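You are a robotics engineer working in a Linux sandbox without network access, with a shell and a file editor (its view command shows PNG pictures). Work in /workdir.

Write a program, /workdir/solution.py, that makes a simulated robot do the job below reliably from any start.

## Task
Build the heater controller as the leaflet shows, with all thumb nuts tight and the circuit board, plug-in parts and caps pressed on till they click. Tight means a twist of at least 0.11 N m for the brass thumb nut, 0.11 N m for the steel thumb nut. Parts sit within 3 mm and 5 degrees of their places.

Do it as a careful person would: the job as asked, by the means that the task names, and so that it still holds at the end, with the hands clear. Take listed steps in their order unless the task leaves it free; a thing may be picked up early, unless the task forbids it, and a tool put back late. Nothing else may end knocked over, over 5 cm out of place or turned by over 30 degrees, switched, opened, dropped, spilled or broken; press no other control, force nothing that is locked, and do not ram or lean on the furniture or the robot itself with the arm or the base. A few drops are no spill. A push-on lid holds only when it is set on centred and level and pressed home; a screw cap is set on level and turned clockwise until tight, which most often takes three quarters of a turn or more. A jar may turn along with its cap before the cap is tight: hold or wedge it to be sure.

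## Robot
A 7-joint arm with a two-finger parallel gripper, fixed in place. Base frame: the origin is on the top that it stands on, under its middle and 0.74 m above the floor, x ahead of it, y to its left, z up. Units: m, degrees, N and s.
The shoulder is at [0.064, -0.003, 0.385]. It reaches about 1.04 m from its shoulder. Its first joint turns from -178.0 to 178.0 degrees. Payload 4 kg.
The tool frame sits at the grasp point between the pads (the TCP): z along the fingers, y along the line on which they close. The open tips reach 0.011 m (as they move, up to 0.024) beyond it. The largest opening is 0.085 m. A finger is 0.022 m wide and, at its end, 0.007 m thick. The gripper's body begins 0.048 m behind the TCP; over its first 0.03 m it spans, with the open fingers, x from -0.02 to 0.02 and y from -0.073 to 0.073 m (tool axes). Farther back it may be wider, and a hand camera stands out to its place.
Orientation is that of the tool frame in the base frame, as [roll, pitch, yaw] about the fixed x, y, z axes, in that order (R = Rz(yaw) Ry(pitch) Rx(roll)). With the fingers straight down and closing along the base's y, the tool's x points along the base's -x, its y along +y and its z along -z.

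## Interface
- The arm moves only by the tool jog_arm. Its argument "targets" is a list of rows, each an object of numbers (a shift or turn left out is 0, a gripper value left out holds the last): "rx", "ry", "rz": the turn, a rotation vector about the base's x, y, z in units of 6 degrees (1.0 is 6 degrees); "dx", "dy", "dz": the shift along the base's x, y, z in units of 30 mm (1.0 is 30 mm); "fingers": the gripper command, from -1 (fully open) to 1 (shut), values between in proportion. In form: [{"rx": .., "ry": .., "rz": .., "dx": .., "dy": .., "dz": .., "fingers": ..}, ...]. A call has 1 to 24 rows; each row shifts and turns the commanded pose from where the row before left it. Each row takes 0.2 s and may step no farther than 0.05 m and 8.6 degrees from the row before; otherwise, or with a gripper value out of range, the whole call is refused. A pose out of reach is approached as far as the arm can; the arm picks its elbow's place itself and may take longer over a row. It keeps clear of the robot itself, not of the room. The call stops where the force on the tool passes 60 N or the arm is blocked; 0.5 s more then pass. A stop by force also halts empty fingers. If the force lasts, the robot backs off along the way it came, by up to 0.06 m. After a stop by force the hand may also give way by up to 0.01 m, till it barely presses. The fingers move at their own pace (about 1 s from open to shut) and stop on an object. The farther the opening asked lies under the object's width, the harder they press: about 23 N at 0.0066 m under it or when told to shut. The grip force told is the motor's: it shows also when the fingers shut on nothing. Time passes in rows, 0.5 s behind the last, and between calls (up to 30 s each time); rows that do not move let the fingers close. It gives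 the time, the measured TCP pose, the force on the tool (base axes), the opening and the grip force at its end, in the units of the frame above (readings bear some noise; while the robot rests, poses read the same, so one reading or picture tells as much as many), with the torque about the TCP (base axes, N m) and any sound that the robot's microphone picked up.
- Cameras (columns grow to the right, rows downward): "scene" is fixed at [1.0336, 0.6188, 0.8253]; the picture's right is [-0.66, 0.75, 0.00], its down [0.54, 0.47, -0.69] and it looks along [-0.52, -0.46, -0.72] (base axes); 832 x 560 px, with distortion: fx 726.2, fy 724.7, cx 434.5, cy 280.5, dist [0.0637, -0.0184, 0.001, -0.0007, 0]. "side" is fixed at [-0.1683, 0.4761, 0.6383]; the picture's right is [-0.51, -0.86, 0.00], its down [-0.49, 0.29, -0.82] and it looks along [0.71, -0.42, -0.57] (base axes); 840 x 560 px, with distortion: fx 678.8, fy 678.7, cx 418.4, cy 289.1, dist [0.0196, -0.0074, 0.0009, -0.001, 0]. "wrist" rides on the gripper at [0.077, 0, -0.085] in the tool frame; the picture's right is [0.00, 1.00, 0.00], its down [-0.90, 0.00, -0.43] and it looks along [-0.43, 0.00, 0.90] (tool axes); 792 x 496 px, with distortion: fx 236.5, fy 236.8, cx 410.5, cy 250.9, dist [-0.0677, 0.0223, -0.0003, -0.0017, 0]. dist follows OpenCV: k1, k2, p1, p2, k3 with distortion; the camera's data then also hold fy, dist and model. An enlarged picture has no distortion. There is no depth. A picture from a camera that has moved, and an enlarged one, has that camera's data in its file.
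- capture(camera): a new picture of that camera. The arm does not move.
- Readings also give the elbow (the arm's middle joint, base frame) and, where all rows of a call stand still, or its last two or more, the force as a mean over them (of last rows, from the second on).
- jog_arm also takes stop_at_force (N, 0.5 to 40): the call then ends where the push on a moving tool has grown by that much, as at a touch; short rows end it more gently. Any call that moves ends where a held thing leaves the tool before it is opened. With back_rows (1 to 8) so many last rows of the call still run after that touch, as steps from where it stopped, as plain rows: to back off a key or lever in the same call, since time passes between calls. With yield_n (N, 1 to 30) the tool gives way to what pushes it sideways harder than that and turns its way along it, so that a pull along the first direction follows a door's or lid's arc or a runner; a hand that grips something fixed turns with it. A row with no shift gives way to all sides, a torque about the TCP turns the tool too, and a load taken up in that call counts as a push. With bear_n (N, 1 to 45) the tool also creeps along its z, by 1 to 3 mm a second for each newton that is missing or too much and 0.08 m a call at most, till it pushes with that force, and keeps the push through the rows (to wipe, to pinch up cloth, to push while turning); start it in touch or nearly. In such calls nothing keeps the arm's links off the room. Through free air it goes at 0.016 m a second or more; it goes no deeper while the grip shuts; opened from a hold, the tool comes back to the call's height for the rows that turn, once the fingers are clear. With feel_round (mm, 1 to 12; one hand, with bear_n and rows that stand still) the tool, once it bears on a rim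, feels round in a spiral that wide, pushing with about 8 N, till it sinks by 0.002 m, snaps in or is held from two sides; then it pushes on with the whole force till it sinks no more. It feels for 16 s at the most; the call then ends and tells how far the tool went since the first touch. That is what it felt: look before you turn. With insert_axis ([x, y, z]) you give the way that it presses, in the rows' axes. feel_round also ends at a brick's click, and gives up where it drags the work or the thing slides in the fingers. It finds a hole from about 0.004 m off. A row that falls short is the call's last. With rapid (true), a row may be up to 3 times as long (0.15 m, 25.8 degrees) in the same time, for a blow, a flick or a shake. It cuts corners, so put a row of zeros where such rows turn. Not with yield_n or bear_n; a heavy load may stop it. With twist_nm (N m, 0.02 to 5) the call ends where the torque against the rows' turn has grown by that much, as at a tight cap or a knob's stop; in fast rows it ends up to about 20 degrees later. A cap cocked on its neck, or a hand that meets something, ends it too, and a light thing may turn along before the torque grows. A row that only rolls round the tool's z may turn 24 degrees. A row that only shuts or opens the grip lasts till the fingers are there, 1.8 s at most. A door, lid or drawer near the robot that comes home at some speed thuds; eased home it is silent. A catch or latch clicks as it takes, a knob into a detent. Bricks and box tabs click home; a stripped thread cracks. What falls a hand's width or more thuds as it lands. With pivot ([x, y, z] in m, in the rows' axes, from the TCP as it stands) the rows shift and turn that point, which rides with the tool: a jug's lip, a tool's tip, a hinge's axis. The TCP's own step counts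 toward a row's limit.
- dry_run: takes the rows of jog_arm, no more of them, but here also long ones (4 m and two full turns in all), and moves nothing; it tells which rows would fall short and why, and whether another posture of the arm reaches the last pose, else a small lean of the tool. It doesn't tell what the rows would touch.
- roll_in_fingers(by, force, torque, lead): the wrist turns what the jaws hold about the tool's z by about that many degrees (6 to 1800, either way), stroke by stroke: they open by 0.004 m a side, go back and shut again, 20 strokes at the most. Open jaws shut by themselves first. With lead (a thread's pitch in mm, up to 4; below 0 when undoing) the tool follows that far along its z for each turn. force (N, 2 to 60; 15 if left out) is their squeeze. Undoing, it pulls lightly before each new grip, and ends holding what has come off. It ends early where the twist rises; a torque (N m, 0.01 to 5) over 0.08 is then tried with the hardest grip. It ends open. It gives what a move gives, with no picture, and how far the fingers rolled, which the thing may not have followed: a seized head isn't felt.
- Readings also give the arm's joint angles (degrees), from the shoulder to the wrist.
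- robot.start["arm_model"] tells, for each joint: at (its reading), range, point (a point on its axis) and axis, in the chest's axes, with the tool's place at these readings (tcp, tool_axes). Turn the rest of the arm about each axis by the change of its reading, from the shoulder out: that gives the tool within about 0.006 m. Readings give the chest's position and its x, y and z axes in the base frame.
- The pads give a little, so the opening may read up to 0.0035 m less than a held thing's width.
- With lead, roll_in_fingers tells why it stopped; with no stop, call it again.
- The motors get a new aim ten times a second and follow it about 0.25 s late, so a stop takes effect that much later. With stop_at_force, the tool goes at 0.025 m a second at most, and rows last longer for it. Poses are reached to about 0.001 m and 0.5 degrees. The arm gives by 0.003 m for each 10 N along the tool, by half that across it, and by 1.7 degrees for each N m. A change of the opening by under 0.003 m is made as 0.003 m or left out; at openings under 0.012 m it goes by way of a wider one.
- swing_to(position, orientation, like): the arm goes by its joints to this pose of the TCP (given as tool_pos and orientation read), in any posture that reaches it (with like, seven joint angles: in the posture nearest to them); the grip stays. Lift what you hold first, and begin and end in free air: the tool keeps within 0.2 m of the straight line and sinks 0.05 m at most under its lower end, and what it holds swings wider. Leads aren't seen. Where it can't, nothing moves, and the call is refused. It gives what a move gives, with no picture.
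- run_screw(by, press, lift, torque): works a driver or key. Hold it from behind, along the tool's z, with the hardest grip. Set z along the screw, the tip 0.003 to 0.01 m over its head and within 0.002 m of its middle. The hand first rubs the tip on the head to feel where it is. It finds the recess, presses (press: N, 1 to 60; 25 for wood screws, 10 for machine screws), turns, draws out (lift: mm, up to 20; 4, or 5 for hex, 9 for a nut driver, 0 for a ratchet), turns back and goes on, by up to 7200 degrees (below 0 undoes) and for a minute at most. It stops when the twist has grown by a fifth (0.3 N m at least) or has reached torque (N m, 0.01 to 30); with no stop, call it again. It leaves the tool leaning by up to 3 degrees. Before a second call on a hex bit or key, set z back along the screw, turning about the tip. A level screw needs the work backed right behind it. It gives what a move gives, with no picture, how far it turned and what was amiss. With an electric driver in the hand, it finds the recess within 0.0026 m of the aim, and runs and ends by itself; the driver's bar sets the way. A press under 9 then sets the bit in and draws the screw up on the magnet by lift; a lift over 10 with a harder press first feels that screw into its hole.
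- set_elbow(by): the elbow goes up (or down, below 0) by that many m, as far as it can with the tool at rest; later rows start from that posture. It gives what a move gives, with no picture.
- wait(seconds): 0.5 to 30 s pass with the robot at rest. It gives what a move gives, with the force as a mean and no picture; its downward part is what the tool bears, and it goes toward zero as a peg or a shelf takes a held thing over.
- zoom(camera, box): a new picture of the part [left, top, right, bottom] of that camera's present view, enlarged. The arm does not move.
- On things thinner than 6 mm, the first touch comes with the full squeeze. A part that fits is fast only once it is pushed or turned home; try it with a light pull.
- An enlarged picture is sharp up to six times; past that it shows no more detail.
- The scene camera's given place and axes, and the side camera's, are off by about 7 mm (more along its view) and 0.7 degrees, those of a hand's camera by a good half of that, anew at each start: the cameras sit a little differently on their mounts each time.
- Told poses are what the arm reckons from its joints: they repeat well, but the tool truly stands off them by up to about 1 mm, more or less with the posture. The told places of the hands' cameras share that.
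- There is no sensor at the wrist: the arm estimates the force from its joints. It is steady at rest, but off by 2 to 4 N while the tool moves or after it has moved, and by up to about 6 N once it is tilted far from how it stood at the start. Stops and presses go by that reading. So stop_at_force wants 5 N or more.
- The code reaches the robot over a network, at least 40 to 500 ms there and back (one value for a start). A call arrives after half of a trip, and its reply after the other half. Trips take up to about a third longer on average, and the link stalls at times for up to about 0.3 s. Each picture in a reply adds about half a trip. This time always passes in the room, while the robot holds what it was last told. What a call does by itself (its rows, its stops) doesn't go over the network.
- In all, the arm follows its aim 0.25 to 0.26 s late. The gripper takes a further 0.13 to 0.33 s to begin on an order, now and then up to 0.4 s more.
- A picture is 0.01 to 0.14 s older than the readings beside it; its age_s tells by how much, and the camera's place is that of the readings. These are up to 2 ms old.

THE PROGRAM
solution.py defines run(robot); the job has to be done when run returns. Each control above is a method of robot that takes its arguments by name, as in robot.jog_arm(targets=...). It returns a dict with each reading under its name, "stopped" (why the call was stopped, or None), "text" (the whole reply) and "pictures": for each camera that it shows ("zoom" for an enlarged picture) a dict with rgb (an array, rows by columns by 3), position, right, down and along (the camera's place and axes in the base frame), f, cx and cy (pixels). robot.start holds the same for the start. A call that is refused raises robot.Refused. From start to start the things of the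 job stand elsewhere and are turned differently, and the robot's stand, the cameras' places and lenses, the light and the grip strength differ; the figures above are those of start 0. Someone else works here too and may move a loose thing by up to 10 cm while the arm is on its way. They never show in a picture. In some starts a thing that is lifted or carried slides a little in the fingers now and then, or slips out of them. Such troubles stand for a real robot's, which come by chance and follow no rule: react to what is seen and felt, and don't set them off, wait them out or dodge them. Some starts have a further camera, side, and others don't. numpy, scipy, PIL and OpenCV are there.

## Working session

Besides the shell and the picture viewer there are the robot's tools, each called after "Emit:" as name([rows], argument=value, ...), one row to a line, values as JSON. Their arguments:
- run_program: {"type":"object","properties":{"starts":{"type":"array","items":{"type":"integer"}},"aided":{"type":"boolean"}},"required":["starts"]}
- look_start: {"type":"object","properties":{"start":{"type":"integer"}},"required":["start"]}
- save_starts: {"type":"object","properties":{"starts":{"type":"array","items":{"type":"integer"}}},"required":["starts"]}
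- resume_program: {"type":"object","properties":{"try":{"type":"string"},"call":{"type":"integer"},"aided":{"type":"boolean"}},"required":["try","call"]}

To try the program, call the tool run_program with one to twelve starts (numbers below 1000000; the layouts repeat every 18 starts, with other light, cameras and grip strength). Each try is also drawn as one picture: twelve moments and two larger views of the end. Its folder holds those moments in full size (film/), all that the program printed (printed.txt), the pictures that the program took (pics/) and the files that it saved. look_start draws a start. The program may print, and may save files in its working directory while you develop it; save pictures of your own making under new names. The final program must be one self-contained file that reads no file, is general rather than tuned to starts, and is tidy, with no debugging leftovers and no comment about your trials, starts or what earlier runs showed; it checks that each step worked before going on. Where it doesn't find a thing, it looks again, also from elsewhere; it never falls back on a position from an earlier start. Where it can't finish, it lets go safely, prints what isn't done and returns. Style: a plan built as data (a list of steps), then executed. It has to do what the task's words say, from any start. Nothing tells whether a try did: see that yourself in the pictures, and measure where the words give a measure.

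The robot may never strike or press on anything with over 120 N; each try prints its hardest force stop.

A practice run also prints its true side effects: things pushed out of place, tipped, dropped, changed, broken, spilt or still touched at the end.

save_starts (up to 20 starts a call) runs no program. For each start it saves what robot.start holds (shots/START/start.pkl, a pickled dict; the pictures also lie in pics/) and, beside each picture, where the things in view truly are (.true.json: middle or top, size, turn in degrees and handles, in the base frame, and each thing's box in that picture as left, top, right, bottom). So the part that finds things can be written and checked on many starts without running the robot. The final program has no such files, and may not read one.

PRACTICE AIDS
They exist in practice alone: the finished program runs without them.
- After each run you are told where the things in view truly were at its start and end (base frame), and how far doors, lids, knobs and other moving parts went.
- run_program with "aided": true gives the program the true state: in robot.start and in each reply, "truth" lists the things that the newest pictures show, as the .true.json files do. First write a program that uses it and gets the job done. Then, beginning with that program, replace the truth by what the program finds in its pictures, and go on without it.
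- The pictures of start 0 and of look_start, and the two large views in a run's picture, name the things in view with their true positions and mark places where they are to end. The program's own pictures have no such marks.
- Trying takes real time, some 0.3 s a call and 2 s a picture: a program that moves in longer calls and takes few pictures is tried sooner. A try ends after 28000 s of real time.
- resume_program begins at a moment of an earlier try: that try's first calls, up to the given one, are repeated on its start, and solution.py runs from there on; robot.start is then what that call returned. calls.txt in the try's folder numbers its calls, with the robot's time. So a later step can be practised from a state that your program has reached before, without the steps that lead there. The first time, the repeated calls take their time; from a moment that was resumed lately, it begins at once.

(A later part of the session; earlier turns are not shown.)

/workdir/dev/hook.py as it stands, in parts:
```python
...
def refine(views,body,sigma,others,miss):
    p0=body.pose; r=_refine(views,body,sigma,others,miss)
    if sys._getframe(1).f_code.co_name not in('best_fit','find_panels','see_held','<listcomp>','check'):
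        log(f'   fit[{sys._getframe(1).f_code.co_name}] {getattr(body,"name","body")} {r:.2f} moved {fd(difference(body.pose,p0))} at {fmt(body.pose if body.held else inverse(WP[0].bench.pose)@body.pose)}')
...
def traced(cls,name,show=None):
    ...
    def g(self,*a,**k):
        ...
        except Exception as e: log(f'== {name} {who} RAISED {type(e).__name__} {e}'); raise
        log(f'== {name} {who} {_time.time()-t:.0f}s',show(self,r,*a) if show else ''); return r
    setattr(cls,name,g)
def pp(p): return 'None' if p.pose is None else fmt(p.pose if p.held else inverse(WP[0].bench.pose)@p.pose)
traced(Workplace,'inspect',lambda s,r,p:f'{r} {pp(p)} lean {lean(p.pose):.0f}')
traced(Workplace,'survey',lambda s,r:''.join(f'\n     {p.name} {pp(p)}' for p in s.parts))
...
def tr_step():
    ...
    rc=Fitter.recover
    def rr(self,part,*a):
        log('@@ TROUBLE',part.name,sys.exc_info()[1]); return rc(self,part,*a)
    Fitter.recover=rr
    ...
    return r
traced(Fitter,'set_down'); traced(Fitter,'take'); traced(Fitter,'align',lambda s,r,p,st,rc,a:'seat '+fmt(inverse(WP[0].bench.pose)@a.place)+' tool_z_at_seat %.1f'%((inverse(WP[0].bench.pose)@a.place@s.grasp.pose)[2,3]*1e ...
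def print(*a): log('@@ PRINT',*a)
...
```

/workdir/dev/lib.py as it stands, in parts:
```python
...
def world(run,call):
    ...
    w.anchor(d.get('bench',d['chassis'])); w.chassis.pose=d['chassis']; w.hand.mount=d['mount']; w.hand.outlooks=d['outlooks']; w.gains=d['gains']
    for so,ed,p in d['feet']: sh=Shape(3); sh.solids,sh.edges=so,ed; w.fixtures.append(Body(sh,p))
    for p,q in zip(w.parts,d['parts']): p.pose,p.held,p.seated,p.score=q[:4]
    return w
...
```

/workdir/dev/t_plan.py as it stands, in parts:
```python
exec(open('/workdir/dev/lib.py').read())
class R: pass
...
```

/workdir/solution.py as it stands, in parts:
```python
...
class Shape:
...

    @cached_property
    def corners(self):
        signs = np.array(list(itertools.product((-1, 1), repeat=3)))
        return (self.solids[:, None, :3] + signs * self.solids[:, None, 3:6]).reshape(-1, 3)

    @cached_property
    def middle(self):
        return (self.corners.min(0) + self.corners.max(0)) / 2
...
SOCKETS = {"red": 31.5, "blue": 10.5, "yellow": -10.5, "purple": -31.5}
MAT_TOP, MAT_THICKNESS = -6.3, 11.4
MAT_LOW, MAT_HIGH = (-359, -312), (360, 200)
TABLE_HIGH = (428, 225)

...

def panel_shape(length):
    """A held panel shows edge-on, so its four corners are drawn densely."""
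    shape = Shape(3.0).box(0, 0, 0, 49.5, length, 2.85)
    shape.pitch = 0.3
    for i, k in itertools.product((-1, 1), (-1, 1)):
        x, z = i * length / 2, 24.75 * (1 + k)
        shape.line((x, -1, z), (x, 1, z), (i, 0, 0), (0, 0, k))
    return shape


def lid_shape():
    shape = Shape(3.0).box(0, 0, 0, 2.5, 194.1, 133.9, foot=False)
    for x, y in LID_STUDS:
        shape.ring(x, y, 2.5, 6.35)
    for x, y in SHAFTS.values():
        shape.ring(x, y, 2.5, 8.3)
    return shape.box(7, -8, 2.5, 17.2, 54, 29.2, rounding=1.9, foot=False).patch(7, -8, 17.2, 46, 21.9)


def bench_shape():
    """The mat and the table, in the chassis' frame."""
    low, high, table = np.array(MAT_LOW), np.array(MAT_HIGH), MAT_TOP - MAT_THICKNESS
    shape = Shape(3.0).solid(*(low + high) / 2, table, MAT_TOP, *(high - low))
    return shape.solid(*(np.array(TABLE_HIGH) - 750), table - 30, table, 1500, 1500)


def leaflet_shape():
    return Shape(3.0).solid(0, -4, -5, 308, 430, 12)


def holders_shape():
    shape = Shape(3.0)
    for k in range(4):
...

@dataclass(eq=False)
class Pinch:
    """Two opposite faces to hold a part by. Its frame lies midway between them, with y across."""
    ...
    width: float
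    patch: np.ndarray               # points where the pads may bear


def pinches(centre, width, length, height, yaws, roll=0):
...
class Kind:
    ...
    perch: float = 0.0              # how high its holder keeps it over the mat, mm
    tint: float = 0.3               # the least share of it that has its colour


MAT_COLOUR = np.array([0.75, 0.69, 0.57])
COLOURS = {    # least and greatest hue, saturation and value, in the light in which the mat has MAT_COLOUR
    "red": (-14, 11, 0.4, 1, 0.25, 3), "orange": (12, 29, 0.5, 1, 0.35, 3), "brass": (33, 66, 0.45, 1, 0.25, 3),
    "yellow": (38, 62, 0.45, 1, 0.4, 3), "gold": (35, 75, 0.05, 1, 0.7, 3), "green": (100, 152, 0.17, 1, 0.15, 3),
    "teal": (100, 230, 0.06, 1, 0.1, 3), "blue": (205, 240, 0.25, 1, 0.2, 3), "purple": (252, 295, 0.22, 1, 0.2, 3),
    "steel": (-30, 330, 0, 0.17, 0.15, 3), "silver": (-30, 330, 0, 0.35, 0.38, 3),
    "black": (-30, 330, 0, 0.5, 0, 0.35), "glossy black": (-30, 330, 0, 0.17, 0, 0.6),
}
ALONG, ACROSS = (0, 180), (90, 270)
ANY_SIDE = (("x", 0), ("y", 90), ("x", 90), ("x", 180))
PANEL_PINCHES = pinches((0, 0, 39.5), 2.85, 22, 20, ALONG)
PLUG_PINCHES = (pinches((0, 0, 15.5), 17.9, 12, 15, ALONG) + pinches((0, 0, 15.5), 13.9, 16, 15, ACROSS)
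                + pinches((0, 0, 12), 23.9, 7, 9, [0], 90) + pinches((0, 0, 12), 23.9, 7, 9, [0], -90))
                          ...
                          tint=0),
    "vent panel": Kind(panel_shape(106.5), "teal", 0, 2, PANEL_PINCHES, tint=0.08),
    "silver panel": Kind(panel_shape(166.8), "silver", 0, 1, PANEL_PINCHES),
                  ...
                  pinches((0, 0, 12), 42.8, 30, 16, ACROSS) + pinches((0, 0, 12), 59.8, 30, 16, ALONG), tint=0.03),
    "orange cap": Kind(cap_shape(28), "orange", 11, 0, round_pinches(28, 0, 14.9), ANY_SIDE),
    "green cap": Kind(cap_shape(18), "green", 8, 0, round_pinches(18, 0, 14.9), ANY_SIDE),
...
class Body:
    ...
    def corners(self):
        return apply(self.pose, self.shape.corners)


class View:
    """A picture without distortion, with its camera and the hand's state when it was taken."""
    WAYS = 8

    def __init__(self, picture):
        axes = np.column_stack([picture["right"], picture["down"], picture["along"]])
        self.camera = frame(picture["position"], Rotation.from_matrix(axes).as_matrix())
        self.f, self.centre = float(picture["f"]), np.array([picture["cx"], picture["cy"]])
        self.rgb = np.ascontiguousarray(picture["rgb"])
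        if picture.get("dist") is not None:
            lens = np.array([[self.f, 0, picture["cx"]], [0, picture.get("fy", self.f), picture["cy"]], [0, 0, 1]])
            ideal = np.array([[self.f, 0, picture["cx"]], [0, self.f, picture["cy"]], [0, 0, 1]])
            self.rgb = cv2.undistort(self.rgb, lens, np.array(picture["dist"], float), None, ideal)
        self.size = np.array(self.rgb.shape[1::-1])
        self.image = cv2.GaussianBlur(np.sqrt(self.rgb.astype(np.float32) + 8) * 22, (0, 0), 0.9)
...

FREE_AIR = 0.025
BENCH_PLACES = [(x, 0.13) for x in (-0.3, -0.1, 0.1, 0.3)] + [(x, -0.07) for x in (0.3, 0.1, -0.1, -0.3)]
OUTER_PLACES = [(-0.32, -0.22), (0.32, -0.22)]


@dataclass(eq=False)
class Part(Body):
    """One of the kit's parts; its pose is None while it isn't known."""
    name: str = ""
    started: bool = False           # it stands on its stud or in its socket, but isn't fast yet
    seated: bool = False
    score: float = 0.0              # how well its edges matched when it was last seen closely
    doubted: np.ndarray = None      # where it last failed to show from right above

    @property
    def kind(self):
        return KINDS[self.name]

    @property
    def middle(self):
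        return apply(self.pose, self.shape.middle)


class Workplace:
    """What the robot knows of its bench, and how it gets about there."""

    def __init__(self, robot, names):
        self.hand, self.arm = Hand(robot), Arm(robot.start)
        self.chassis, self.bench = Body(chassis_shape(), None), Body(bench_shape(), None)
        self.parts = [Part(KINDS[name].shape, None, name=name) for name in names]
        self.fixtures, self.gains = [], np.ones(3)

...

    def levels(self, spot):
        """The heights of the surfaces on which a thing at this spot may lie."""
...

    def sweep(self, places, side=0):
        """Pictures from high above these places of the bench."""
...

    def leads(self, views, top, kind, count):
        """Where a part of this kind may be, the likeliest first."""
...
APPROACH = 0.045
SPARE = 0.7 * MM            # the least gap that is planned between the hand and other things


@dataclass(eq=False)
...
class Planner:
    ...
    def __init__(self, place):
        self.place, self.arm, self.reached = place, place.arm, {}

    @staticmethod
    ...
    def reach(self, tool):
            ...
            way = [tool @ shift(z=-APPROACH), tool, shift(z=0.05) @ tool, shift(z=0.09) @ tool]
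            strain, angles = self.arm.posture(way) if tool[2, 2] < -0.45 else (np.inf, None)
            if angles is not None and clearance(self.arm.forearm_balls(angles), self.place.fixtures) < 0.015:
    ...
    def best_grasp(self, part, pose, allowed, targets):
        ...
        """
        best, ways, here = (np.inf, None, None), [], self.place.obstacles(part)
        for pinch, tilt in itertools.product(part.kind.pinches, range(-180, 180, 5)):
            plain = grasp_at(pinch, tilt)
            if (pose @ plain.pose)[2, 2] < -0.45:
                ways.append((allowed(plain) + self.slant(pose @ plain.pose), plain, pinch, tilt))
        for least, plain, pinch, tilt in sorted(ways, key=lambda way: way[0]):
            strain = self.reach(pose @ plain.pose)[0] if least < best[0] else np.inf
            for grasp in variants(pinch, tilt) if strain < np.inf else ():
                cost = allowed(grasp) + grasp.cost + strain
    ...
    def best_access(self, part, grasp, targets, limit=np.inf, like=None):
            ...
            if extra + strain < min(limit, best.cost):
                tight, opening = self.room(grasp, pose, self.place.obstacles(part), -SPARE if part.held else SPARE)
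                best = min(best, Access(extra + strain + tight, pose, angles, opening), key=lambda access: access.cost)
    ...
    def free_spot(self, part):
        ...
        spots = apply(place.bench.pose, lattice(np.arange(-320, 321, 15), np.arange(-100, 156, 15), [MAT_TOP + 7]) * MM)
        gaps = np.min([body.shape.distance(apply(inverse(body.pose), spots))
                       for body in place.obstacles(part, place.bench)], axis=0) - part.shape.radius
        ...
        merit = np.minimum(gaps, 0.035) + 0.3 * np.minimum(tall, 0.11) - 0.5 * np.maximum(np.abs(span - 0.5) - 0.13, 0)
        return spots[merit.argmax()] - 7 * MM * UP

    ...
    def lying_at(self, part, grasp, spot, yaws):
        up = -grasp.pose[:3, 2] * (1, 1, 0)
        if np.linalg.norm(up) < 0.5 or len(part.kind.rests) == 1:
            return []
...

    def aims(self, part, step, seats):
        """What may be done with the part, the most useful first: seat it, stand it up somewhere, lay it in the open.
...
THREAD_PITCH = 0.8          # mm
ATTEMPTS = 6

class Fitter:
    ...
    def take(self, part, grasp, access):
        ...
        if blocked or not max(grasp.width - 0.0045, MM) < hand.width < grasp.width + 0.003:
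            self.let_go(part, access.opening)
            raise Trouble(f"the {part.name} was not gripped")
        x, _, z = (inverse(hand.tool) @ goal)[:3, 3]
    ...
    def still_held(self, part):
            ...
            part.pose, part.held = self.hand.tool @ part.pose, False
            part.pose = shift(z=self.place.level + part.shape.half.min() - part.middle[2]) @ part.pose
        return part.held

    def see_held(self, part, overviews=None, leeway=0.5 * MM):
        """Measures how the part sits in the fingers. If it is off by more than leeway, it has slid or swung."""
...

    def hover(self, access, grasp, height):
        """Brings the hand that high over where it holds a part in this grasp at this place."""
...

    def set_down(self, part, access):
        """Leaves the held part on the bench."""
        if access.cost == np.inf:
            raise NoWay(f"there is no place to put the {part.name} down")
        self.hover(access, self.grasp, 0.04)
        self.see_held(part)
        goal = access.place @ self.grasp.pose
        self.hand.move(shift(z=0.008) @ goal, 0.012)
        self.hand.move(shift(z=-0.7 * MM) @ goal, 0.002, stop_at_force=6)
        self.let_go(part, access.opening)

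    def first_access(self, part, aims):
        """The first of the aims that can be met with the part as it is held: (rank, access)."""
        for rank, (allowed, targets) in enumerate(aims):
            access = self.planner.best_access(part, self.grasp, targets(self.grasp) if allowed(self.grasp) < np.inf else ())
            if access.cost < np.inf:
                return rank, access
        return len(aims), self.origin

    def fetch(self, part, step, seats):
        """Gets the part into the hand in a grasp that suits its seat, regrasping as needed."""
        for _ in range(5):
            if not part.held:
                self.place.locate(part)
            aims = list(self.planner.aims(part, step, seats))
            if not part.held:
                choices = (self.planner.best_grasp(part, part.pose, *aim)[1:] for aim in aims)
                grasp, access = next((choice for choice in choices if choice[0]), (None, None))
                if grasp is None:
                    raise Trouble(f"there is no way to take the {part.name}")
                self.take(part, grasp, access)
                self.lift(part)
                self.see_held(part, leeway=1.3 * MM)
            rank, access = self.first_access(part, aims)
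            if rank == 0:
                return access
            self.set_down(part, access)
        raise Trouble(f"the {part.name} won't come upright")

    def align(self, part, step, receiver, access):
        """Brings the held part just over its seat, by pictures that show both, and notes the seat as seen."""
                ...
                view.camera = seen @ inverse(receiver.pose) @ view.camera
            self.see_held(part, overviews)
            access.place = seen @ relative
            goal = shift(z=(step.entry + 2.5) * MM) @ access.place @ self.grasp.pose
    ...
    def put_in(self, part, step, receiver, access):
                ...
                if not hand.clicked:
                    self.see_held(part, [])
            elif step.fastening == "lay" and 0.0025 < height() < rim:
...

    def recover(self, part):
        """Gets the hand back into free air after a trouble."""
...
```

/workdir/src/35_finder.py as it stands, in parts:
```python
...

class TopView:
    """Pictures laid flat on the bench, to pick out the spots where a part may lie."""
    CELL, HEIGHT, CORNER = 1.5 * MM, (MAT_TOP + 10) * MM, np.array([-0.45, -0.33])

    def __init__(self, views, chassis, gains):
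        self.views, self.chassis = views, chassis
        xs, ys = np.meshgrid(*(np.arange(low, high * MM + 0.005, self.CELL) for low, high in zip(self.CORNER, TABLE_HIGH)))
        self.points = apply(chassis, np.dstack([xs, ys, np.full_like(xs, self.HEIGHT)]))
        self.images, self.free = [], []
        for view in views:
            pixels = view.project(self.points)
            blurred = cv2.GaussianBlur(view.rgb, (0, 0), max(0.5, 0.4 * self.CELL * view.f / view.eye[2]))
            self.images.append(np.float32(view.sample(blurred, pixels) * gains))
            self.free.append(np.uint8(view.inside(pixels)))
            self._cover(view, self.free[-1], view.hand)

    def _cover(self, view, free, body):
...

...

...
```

View /tmp/o.png

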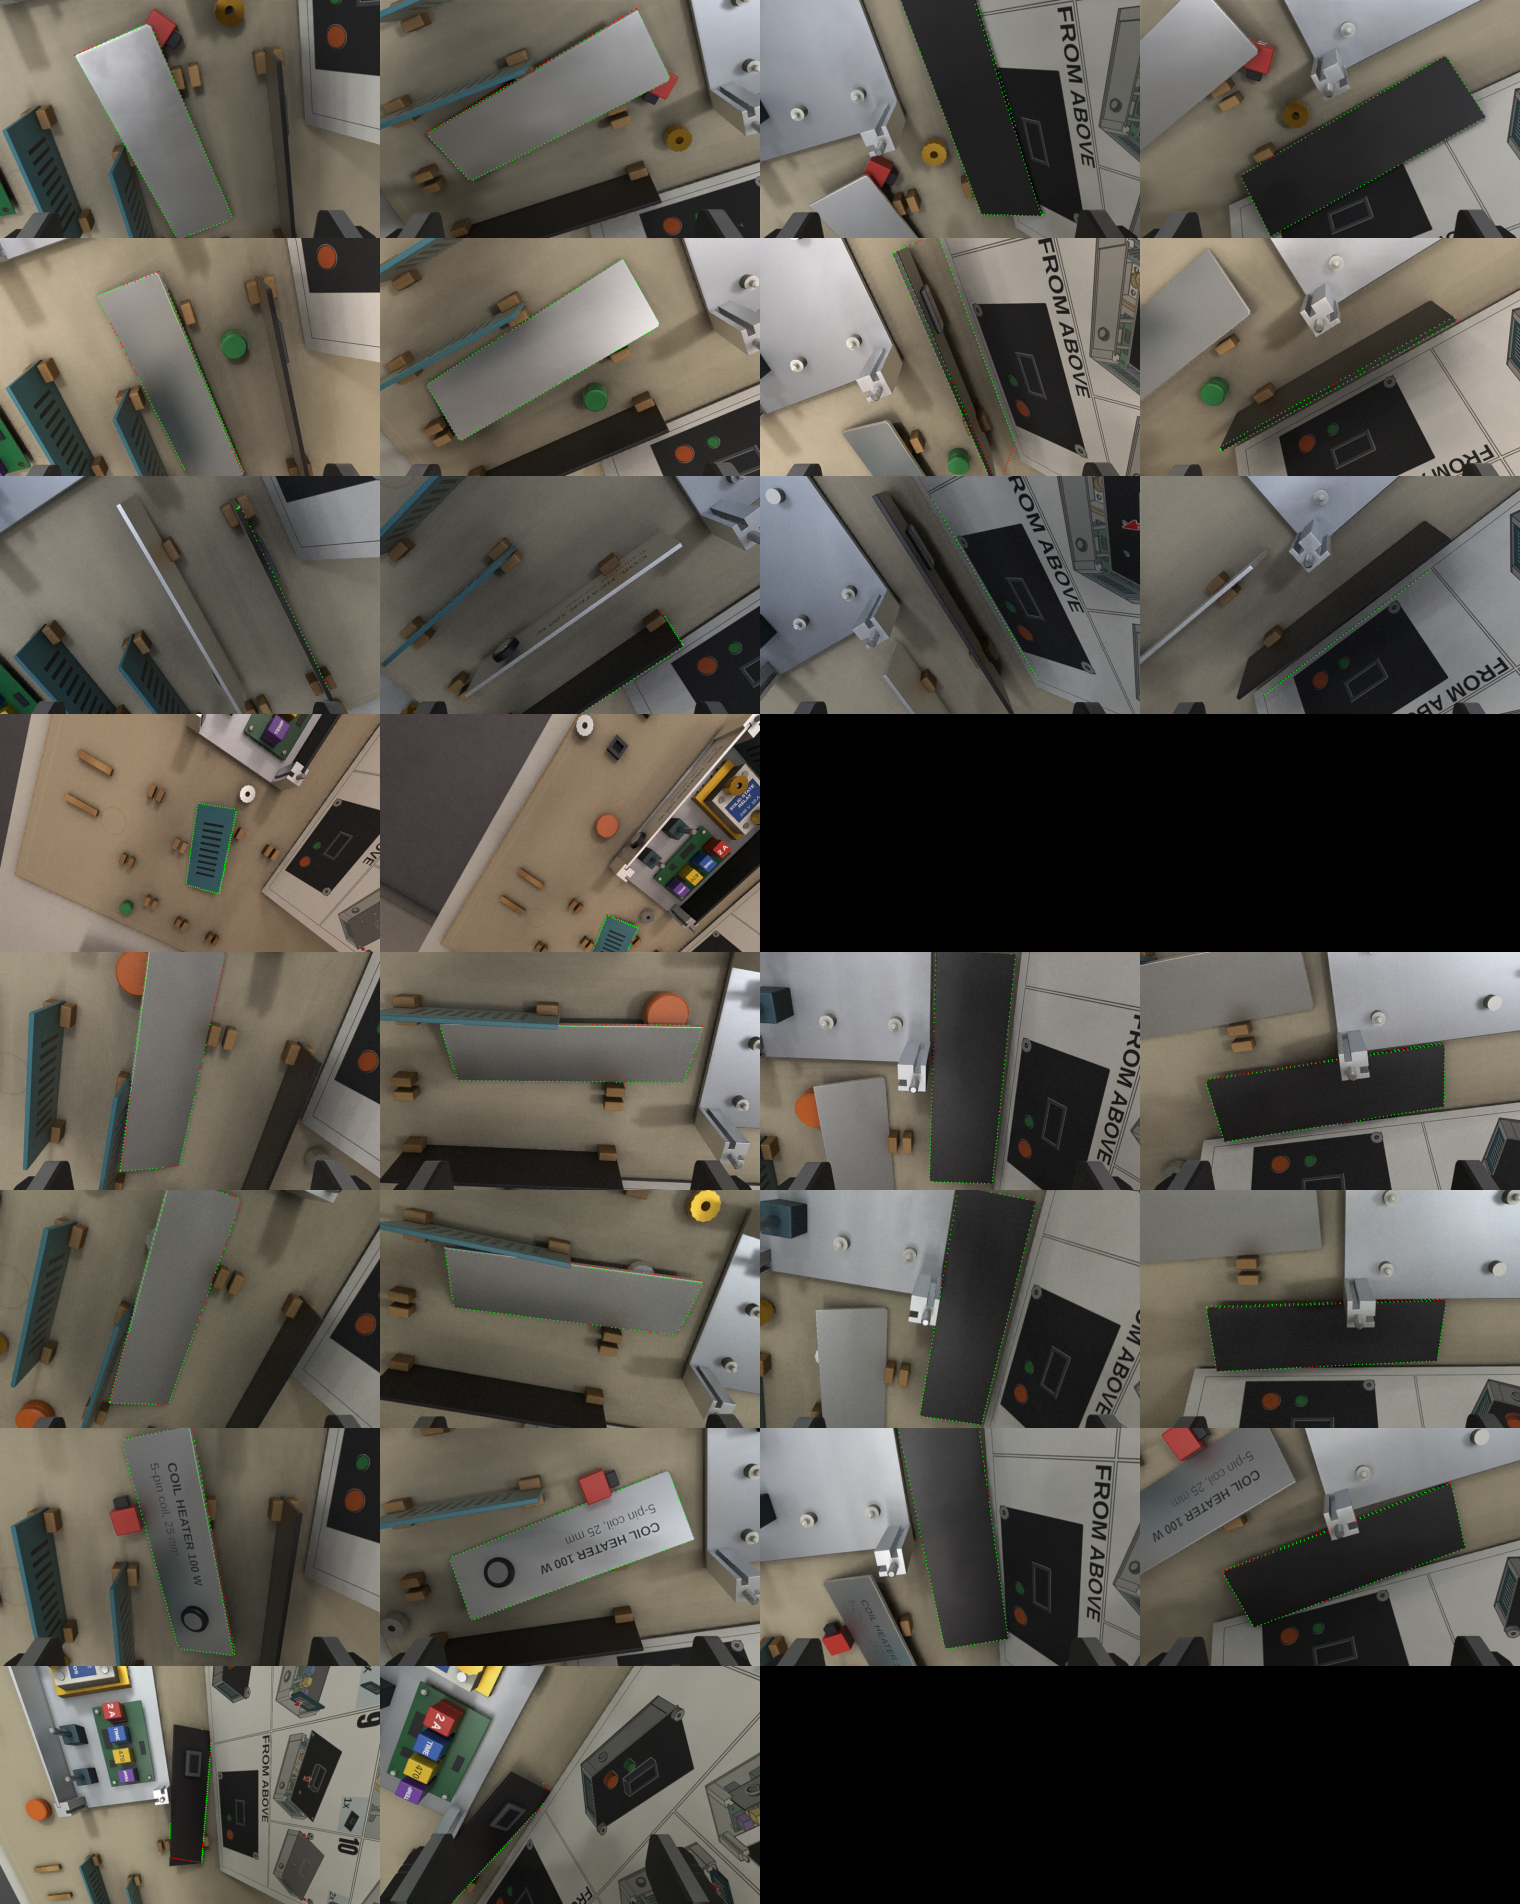

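```bash
cd /workdir; python3 - <<'E'
def sub(p,old,new,cnt=1):
    s=open(p).read(); assert s.count(old)>=1,(p,old); s=s.replace(old,new) if cnt==0 else s.replace(old,new,cnt); open(p,'w').write(s)
def between(p,a,b,new):
    s=open(p).read(); i=s.index(a); j=s.index(b,i) if b else len(s); open(p,'w').write(s[:i]+new+s[j:])
G,M,V,F,A,B,R,K,P=['src/'+n+'.py' for n in '10_geometry 20_models 30_vision 35_finder 40_arm 50_bench 60_grasps 70_skills 80_plan'.split()]

# ---- geometry
sub(G,'''    @cached_property
    def middle(self):''','''    @cached_property
    def core(self):
        """Points well inside the first solid."""
        return self.solids[0, :3] + lattice(*[np.linspace(-0.6, 0.6, 5)] * 3) * self.solids[0, 3:6]

    @cached_property
    def middle(self):''')

# ---- models
sub(M,'''MAT_TOP, MAT_THICKNESS = -6.3, 11.4
MAT_LOW, MAT_HIGH = (-359, -312), (360, 200)
''','''PANEL_HEIGHT, PANEL_THICKNESS, LONG_PANEL, SHORT_PANEL = 49.5, 2.85, 166.8, 106.5
MAT_TOP, MAT_THICKNESS = -6.3, 11.4
MAT_LOW, MAT_HIGH = (-359, -312), (360, 200)
''')
between(M,'def panel_shape(length):','def lid_shape','''def panel_shape(length):
    """A held panel shows edge-on, so its four corners are drawn densely."""
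    shape = Shape(3.0).box(0, 0, 0, PANEL_HEIGHT, length, PANEL_THICKNESS)
    shape.pitch = 0.3
    for i, k in itertools.product((-1, 1), (-1, 1)):
        x, z = i * length / 2, PANEL_HEIGHT * (1 + k) / 2
        shape.line((x, -1, z), (x, 1, z), (i, 0, 0), (0, 0, k))
    return shape


def border_shape(panel):
    """A panel drawn as a plain rectangle, with as many points on its ends as on its long sides."""
    shape, (x, _, z) = Shape(3.0).solid(0, 0, 0, PANEL_HEIGHT, 0, 0), panel.corners.max(0) / MM
    for a, b in (((-x, 0), (x, 0)), ((-x, z), (x, z)), ((-x, 0), (-x, z)), ((x, 0), (x, z))):
        shape.pitch = np.linalg.norm(np.subtract(a, b)) / 14
        shape.line((a[0], 0, a[1]), (b[0], 0, b[1]), (0, 1, 0), (0, -1, 0))
    return shape


def socket_mark():
    """The round socket on the silver panel's outer face, and its place there."""
    shape = Shape(1.2).ring(0, 0, 0, 15.6).ring(0, 0, 0, 20.5).solid(0, 0, -1, 0, 15, 15, cylinder=True)
    return shape, frame(np.array([-50, 6.4, PANEL_HEIGHT / 2]) * MM) @ turn("x", -90)


def inlet_mark():
    """The mains inlet on the black panel's outer face, and its place there."""
    shape = Shape(1.5).patch(0, 0, 0, 20, 12.6).patch(0, 0, 0, 27.5, 20).solid(0, 0, -1, 0, 20, 12)
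    return shape, frame(np.array([45, -5.4, PANEL_HEIGHT / 2]) * MM) @ turn("x", 90)


''')
sub(M,'''    patch: np.ndarray               # points where the pads may bear
''','''    patch: np.ndarray               # points where the pads may bear
    most_tilt: int = 180            # how far the fingers may slant against its z
''')
sub(M,'''@dataclass(eq=False)
class Kind:''','''def panel_pinches(length):
    """Across a panel's faces at each of its four edges, and across its two long edges along its length."""
    middle = shift(z=PANEL_HEIGHT / 2 * MM)
    edges = [middle @ turn("y", angle) @ shift(z=(length if angle % 180 else PANEL_HEIGHT) / 2 * MM)
             for angle in (0, 90, 180, 270)]
    faces = pinches((0, 0, -10), PANEL_THICKNESS, 22, 20, ALONG)
    across = [pinch for x, roll in itertools.product(np.linspace(14 - length / 2, length / 2 - 14, 5), (90, -90))
              for pinch in pinches((x, 0, PANEL_HEIGHT / 2), PANEL_HEIGHT, 22, PANEL_THICKNESS, [0], roll)]
    return ([replace(pinch, pose=edge @ pinch.pose, most_tilt=60) for edge in edges for pinch in faces]
            + [replace(pinch, most_tilt=35) for pinch in across])


@dataclass(eq=False)
class Kind:''')
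sub(M,'''    tint: float = 0.3               # the least share of it that has its colour
''','''    tint: float = 0.3               # the least share of it that has its colour
    mark: tuple = None              # what tells which way round a panel is

    @property
    def is_panel(self):
        return self.patch == 0

    @property
    def is_small(self):
        return self.shape.radius < 0.03
''')
sub(M,'''PANEL_PINCHES = pinches((0, 0, 39.5), 2.85, 22, 20, ALONG)
''','''FLIPS = [shift(z=PANEL_HEIGHT / 2 * MM) @ turn("x", roll) @ turn("z", yaw) @ shift(z=-PANEL_HEIGHT / 2 * MM)
         for yaw in ALONG for roll in ALONG]
''')
between(M,'    "vent panel": Kind','    "orange cap"','''    "vent panel": Kind(panel_shape(SHORT_PANEL), "teal", 0, 2, panel_pinches(SHORT_PANEL), tint=0.08),
    "silver panel": Kind(panel_shape(LONG_PANEL), "silver", 0, 1, panel_pinches(LONG_PANEL), mark=socket_mark()),
    "black panel": Kind(panel_shape(LONG_PANEL), "black", 0, 1, panel_pinches(LONG_PANEL), mark=inlet_mark()),
    "heat sink": Kind(heat_sink_shape(), "gold", 23, 2,
                      pinches((0, 0, 6), 47.7, 56, 12, ACROSS) + pinches((0, 0, 6), 79.7, 30, 12, ALONG), tint=0),
    "relay": Kind(relay_shape(), "blue", 13, 2,
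                  pinches((0, 0, 12), 42.8, 30, 16, ACROSS) + pinches((0, 0, 12), 59.8, 30, 16, ALONG), tint=0),
''')

# ---- vision
sub(V,'''        return apply(self.pose, self.shape.corners)


class View:''','''        return apply(self.pose, self.shape.corners)

    @property
    def middle(self):
        return apply(self.pose, self.shape.middle)

    def clashes(self, others):
        """Whether much of this body lies inside the others."""
        return np.mean(gaps(apply(self.pose, self.shape.core), others) < 0) > 0.25


def gaps(points, bodies):
    """Each point's distance from the nearest of the bodies; below zero inside."""
    return np.min([body.shape.distance(apply(inverse(body.pose), points)) for body in bodies], axis=0)


class View:''')

# ---- finder
between(F,'class TopView:','    def spots(self','''class TopView:
    """Pictures laid flat at some height (mm) over the mat, to pick out the spots where a part may lie."""
    CELL, CORNER = 1.5 * MM, np.array([-0.45, -0.33])

    def __init__(self, views, bench, gains, height):
        self.views, self.bench, self.height = views, bench, (MAT_TOP + height) * MM
        axes = (np.arange(low, (high + 5) * MM, self.CELL) for low, high in zip(self.CORNER, TABLE_HIGH))
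        xs, ys = np.meshgrid(*axes)
        self.points = apply(bench, np.dstack([xs, ys, np.full_like(xs, self.height)]))
        self.images, self.free = [], []
        for view in views:
            pixels = view.project(self.points)
            blurred = cv2.GaussianBlur(view.rgb, (0, 0), max(0.5, 0.4 * self.CELL * view.f / view.eye[2]))
            self.images.append(np.float32(view.sample(blurred, pixels) * gains))
            self.free.append(np.uint8(view.inside(pixels)))
            self._cover(view, self.free[-1], view.hand)

    def _cover(self, view, free, body, floor=-np.inf):
        eye = apply(inverse(self.bench), view.eye)
        for corners in apply(inverse(self.bench) @ body.placed(view), body.shape.corners).reshape(-1, 8, 3):
            if corners[:, 2].min() < eye[2] and corners[:, 2].max() > floor:
                flat = eye + (corners - eye) * (eye[2] - self.height) / np.maximum(eye[2] - corners[:, 2:], 0.02)
                hull = cv2.convexHull(np.int32(np.round((flat[:, :2] - self.CORNER) / self.CELL)))
                cv2.fillConvexPoly(free, hull, 0)
                cv2.polylines(free, [hull], True, 0, 2)

    def cover(self, body, all_of_it=True):
        """Leaves out what this body hides: all of it, or just those of its solids that reach this view's height."""
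        for view, free in zip(self.views, self.free):
            self._cover(view, free, body, -np.inf if all_of_it else self.height - 2 * MM)

''')
between(F,'@cache\ndef tumbled','def standing_at','''@cache
def tumbled(kind):
    """The ways in which a part that has fallen may be turned."""
    if kind.is_small:
        anyhow = [frame(rotation=each) for each in Rotation.random(2500, 0).as_matrix()]
        return distinct(anyhow, kind.symmetry, 20 if kind.symmetry else 14)
    rolls = (0, 25, 50, 70, 90, 110, 130, 155) if kind.is_panel else (-26, -13, 0, 13, 26)
    yaws = np.arange(0, 180 if kind.is_panel or kind.symmetry == 2 else 360, 5)
    return [turn("z", yaw) @ turn("y", pitch) @ turn("x", roll)
            for yaw, pitch, roll in itertools.product(yaws, (-24, -11, 0, 11, 24), rolls)]


''')
sub(F,'''    solid, coloured, shown = body.shape.solids[0], 0.0, 1e-6
    inner = solid[:3] + lattice(*[np.linspace(-0.6, 0.6, 5)] * 3) * solid[3:6]
    for view in views:
        points = apply(body.placed(view), inner)
''','''    coloured, shown = 0.0, 1e-6
    for view in views:
        points = apply(body.placed(view), body.shape.core)
''')
between(F,'def best_fit(','def refine(','''def best_fit(views, kind, poses, reach, others, tries):
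    """Shifts each pose by up to reach onto the edges and fits the likeliest ones: (score, pose)."""
    slack = max(reach / 6, 0.1 * kind.shape.radius if kind.is_small else 0.003)
    results = [(0.0, poses[0])]
    for _, pose in search(views, kind.shape, poses, grid(reach, slack * 0.7), slack, others, points=70)[:tries]:
        body = Body(kind.shape, pose)
        results.append((refine(views, body, spread(3, 3, 8, 8), others, 2 * slack), body.pose))
    return max(results, key=lambda result: result[0])


''')
between(F,'    if thorough and score < 0.75','def find_panels','''    if thorough and score < (0.75 if kind.is_small else 0.6):
        middle = apply(pose, kind.shape.middle)
        for level in {min(levels), max(levels)}:
            poses = [standing_at(kind, rotation, middle, level, eye) for rotation in tumbled(kind)]
            other = best_fit(views, kind, poses, 0.006 if kind.is_small else reach, others, 10)
            score, pose = max((score, pose), other, key=lambda result: result[0])
    return score, pose


''')
between(F,'def find_fallen(',None,'''def find_fallen(views, kind, spot, reach, others):
    """Scans the first view for a panel that lies anyhow within reach of the spot: (score, pose), the best first."""
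    eye, border, found, results = views[0].eye, border_shape(kind.shape), [], []
    for height in (0.005, 0.03, 0.055):
        poses = [standing_at(kind, rotation, spot, spot[2] + height, eye) for rotation in tumbled(kind)]
        for _, pose in search(views[:1], border, poses, grid(reach, 0.004), 0.005)[:150]:
            along = np.linspace(-0.018, 0.018, 13)[:, None, None] * unit(eye - apply(pose, border.middle))
            found += search(views, border, [pose], (along + grid(0.004, 0.002)).reshape(-1, 3), 0.003)
    for _, pose in sorted(found, key=lambda result: -result[0])[:30]:
        body = Body(kind.shape, pose)
        refine(views, body, spread(3, 3, 8, 8), [], 0.006)
        if all(np.linalg.norm(body.middle - apply(other, border.middle)) > 0.003 for _, other in results):
            settle(views, body, others)
            score, count = match(views, Body(border.joined(kind.shape), body.pose), others)
            results.append((score * min(1.0, 2.5 * count / len(views) / len(kind.shape.edges)), body.pose))
    return sorted(results, key=lambda result: -result[0])


def settle(views, body, others):
    """Fits a panel, which may lean either way and whose close pairs of edges are easily mistaken for each other."""
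    corners, across = body.corners, body.pose[:3, 1]
    foot = frame(corners[np.argsort(corners[:, 2])[:4]].mean(0))
    foot = foot @ turn("z", np.degrees(np.arctan2(-across[0], across[1])))
    leaning = [foot @ turn("x", angle) @ inverse(foot) @ body.pose for angle in np.arange(-6, 6.1, 0.5)]
    shifts = lattice(np.arange(-3, 3.1, 0.5), np.arange(-3, 3.1, 0.5), np.arange(-2, 2.1, 1)) * MM
    body.pose = search(views, body.shape, leaning, shifts, 0.0005, others)[0][1]
    return refine(views, body, spread(1, 0.6, 1, 1), others, 0.001)


def find_mark(views, kind, pose, others):
    """Which way round a panel in this pose is, by its mark: (score, pose)."""
    (shape, place), screens = kind.mark, [Body(kind.shape, pose), *others]
    scores = [refine(views, Body(shape, pose @ flip @ place), spread(1, 1, 1, 1), screens, 0.002) for flip in FLIPS]
    return max(scores), pose @ FLIPS[int(np.argmax(scores))]
''')

# ---- bench
between(B,'FREE_AIR = 0.025','class Workplace:','''FREE_AIR = 0.025
BENCH_PLACES = [(x, 0.13) for x in (-0.3, -0.1, 0.1, 0.3)] + [(x, -0.07) for x in (0.3, 0.1, -0.1, -0.3)]
OUTER_PLACES = [(-0.32, -0.22), (0.32, -0.22)]
ROUND_ABOUT = np.array([(0, 0), (0.07, 0), (-0.035, 0.06), (-0.035, -0.06)])
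LAYERS = (10, 24, 46, 68)           # heights over the mat at which to look for a part, mm


@dataclass(eq=False)
class Part(Body):
    """One of the kit's parts; its pose is None while it isn't known."""
    name: str = ""
    started: bool = False           # it stands on its stud or in its socket, but isn't fast yet
    seated: bool = False
    oriented: bool = True           # it is known which way round it is
    score: float = 0.0              # how well its edges matched when it was last seen closely
    doubted: np.ndarray = None      # where it last failed to show from right above
    haunt: np.ndarray = None        # where on the bench it was last thought to be

    @property
    def kind(self):
        return KINDS[self.name]

    @property
    def guises(self):
        """The poses that fit the part equally: a panel without a mark has no top."""
        return [self.pose @ flip for flip in FLIPS[:2 if self.kind.is_panel and not self.kind.mark else 1]]


''')
sub(B,"self.fixtures, self.gains = [], np.ones(3)","self.fixtures, self.feet, self.gains = [], [], np.ones(3)")
between(B,'    def levels(self, spot):','    def sweep(','''    def levels(self, spot, kind, others):
        """The heights of the surfaces under this spot on which a part may lie."""
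        heights, around = spot[2] - np.arange(-4, 26, 0.5) * MM, np.array([-0.01, 0, 0.01])
        inside = (gaps(lattice(spot[0] + around, spot[1] + around, heights), others) < 0).reshape(9, -1)
        levels = []
        for height in np.sort(heights[inside.argmax(1)][inside.any(1) & ~inside[:, 0]]):
            if not levels or height > levels[-1] + 0.003:
                levels.append(height)
        return levels + [level + kind.perch * MM for level in levels[:1] if kind.perch]

''')
between(B,'    def leads(self, views, top',None,'''    def top_view(self, views, height):
        top = TopView(views, self.bench.pose, self.gains, height)
        for body in self.obstacles(self.bench):
            top.cover(body, all_of_it=False)
        return top

    def at_spots(self, views, top, kind, count):
        """How a part of this kind would lie at each of its likeliest spots: (score, pose)."""
        others = self.obstacles()
        for spot in top.spots(kind, count):
            showing = [view for view in views if view.inside(view.project(spot), 3)] or views
            if levels := self.levels(spot, kind, others):
                yield recognise(showing, kind, spot, levels, others, thorough=False)

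    def sifted(self, views, kind, found):
        """The poses among those found that may be real, the likeliest first."""
        others, poses = self.obstacles(self.bench), []
        for score, pose in sorted(found, key=lambda result: -result[0]):
            body = Body(kind.shape, pose)
            if score < 0.3 or body.clashes(others + [Body(kind.shape, other) for other in poses]):
                continue
            if not kind.is_panel or colour_share(views, body, kind.colour, self.gains, others) > kind.tint:
                poses.append(pose)
        return poses

    def leads(self, views, kind, near):
        """Where these views may show a lost part: round their first one's middle if near, and else anywhere."""
        if not kind.is_panel:
            found = [each for height in LAYERS for each in self.at_spots(views, self.top_view(views, height), kind, 6)]
            yield from self.sifted(views, kind, found)[:4]
            return
        if not near:
            yield from self.sifted(views, kind, find_panels(views, kind, self.bench.pose, self.obstacles()))[:2]
        for first in views[:1] if near else views:
            nearest = sorted(views, key=lambda view: np.linalg.norm(view.eye - first.eye))[:4]
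            found = find_fallen(nearest, kind, first.at_height(first.size / 2, self.level), 0.11, self.obstacles())
            yield from self.sifted(nearest, kind, [each for each in found if near or each[0] > 0.5])[:3]

    def survey(self):
        """Looks over the whole bench and notes where each part seems to be."""
        views = self.sweep(BENCH_PLACES)
        self.gains = white_balance(views, self.bench.pose)
        top = self.top_view(views, LAYERS[0])
        top.cover(Body(Shape(3.0).solid(0, 0, 0, 20, 190, 130), self.chassis.pose))
        for name, kind in KINDS.items():
            parts = [part for part in self.parts if part.name == name]
            found = (find_panels(views, kind, self.bench.pose, self.obstacles()) if kind.is_panel
                     else self.at_spots(views, top, kind, len(parts) + 5))
            for part, pose in zip(parts, self.sifted(views, kind, found)):
                part.pose = pose
                top.cover(part)
                if kind.perch:
                    length, width = 2 * kind.shape.solids[0, 3:5] / MM
                    self.fixtures.append(Body(Shape(3.0).solid(0, 0, -kind.perch, -1, length, width), pose))
                if kind.is_panel:
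                    part.pose = pose @ turn("z", 180 * round(heading(inverse(self.chassis.pose) @ pose) / 180))
                    self.feet.append(Body(feet_shape(kind.shape), shift(*pose[:2, 3], self.level) @ turn("z", heading(pose))))
                    self.fixtures.append(self.feet[-1])
                    top.cover(self.feet[-1])

    def vantage(self, body, earlier, facing=None):
        """A pose from which the body shows well: from another side than in the earlier views, or from that side."""
        balls, others, best = self.balls(OPEN), self.obstacles(body), (np.inf, None, None)
        points, middle = body.middle + 0.7 * (body.corners[:8] - body.middle), body.middle
        for distance, tilt, yaw in itertools.product((0.18, 0.23), (0, 15, -15, 30, -30), self.outward(middle)):
            sight = self.hand.mount[:3, 3] + (distance + 0.6 * body.shape.radius) * turn("y", -28)[:3, 2]
            pose = shift(*middle) @ hand_down(yaw, tilt) @ shift(*-sight)
            eye = apply(pose, self.hand.mount[:3, 3])
            angles = [np.degrees(np.arccos(unit(eye - middle) @ unit(view.eye - middle))) for view in earlier]
            cost = 0.3 * abs(tilt) + 200 * (distance - 0.18) + sum(max(45 - angle, 0) for angle in angles)
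            cost += 0 if facing is None else 200 * max(0.6 - unit(eye - middle) @ facing, 0)
            if cost < best[0]:
                hidden = np.any([other.shape.hides(apply(inverse(other.pose), points), apply(inverse(other.pose), eye),
                                                   -MM) for other in others], axis=0)
                strain, joints = self.arm.posture([pose])
                cost += 80 * hidden.mean() + 0.5 * strain
                if cost < best[0] and self.gap(joints, balls) > 0.02:
                    best = cost, pose, joints
        if best[1] is None:
            raise NoWay("there is no place to look from")
        return best[1:]

    def close_ups(self, body, sides=(None, None)):
        views = []
        self.hand.grip(OPEN)
        for facing in sides:
            self.travel(*self.vantage(body, views, facing))
            views.append(self.hand.look(body.corners, 0.018))
        return views

    def fit_panel(self, part, views, others):
        """Settles how a panel stands or lies and, if its mark shows from any side, which way round it is."""
        score, loose = settle(views, part, others), Body(part.shape, part.pose)
        if score < 0.7:
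            refine(views, loose, spread(3, 3, 4, 4), others, 0.006)
            score, part.pose = max((score, part.pose), (settle(views, loose, others), loose.pose),
                                   key=lambda result: result[0])
        if part.kind.mark and score > 0.45:
            if not part.oriented:
                faces = [face for face in (part.pose[:3, 1], -part.pose[:3, 1]) if face[2] > -0.4]
                views = views + self.close_ups(part, faces)
            plainness, pose = find_mark(views, part.kind, part.pose, others)
            if plainness > 0.55:
                part.pose, part.oriented = pose, True
        return score

    def inspect(self, part):
        """Looks closely from two sides, settles how the part lies and tells whether it is there."""
        others, kind, spot = self.obstacles(part), part.kind, part.middle
        views = self.close_ups(part)
        if kind.is_panel:
            part.score = self.fit_panel(part, views, others)
        else:
            part.score = refine(views, part, spread(3, 3, 6, 6), others, 0.003)
            if part.score < 0.7 or kind.is_small:
                levels = self.levels(spot, kind, others) or [self.level]
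                part.score, part.pose = max((part.score, part.pose), recognise(views, kind, spot, levels, others),
                                            key=lambda result: result[0])
        loose = [other for other in self.parts if other in others and not other.seated]
        if (part.score < 0.48 or colour_share(views, part, kind.colour, self.gains, others) < kind.tint
                or part.clashes([other for other in others if other not in loose and other is not self.bench])):
            return False
        for other in loose:
            if other.clashes([part]) or part.clashes([other]):
                other.pose = None
        return True

    def locate(self, part):
        """Makes sure of the part's place; if it isn't where it was, looks round there and then everywhere."""
        if part.pose is not None:
            part.haunt = apply(inverse(self.bench.pose), part.middle)[:2]
            with suppress(NoWay):
                if self.inspect(part):
                    return
        rounds = [] if part.haunt is None else [(part.haunt + ROUND_ABOUT, 0, True)]
        for places, side, near in rounds + [(BENCH_PLACES, 0, False), (BENCH_PLACES + OUTER_PLACES, 3, False)]:
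            part.pose = None
            views = self.sweep(places, side)
            for part.pose in self.leads(views, part.kind, near) if views else ():
                part.oriented = not part.kind.mark
                with suppress(NoWay):
                    if self.inspect(part):
                        return
                part.pose = None
        raise Trouble(f"the {part.name} was not found")

    def check_neighbours(self, part):
        """Looks closely at the loose parts that seem to be in this part's way. Tells if there were any."""
        near = [other for other in self.parts if other in self.obstacles(part) and other.score == 0
                and gaps(other.corners, [part]).min() < 0.03]
        for other in near:
            if other.pose is not None and not self.inspect(other):
                other.pose = None
        return bool(near)

    def empty_feet(self, part):
        panels = [other for other in self.parts if other in self.obstacles(part) and other.kind.is_panel]
        return [feet for feet in self.feet if all(apart(feet.pose, other.pose)[0] > 0.02 for other in panels)]

    def measure_feet(self, part):
        """Looks closely at the wooden feet that stand empty, so that a panel can be stood in one of them."""
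        for feet in self.empty_feet(part):
            with suppress(NoWay):
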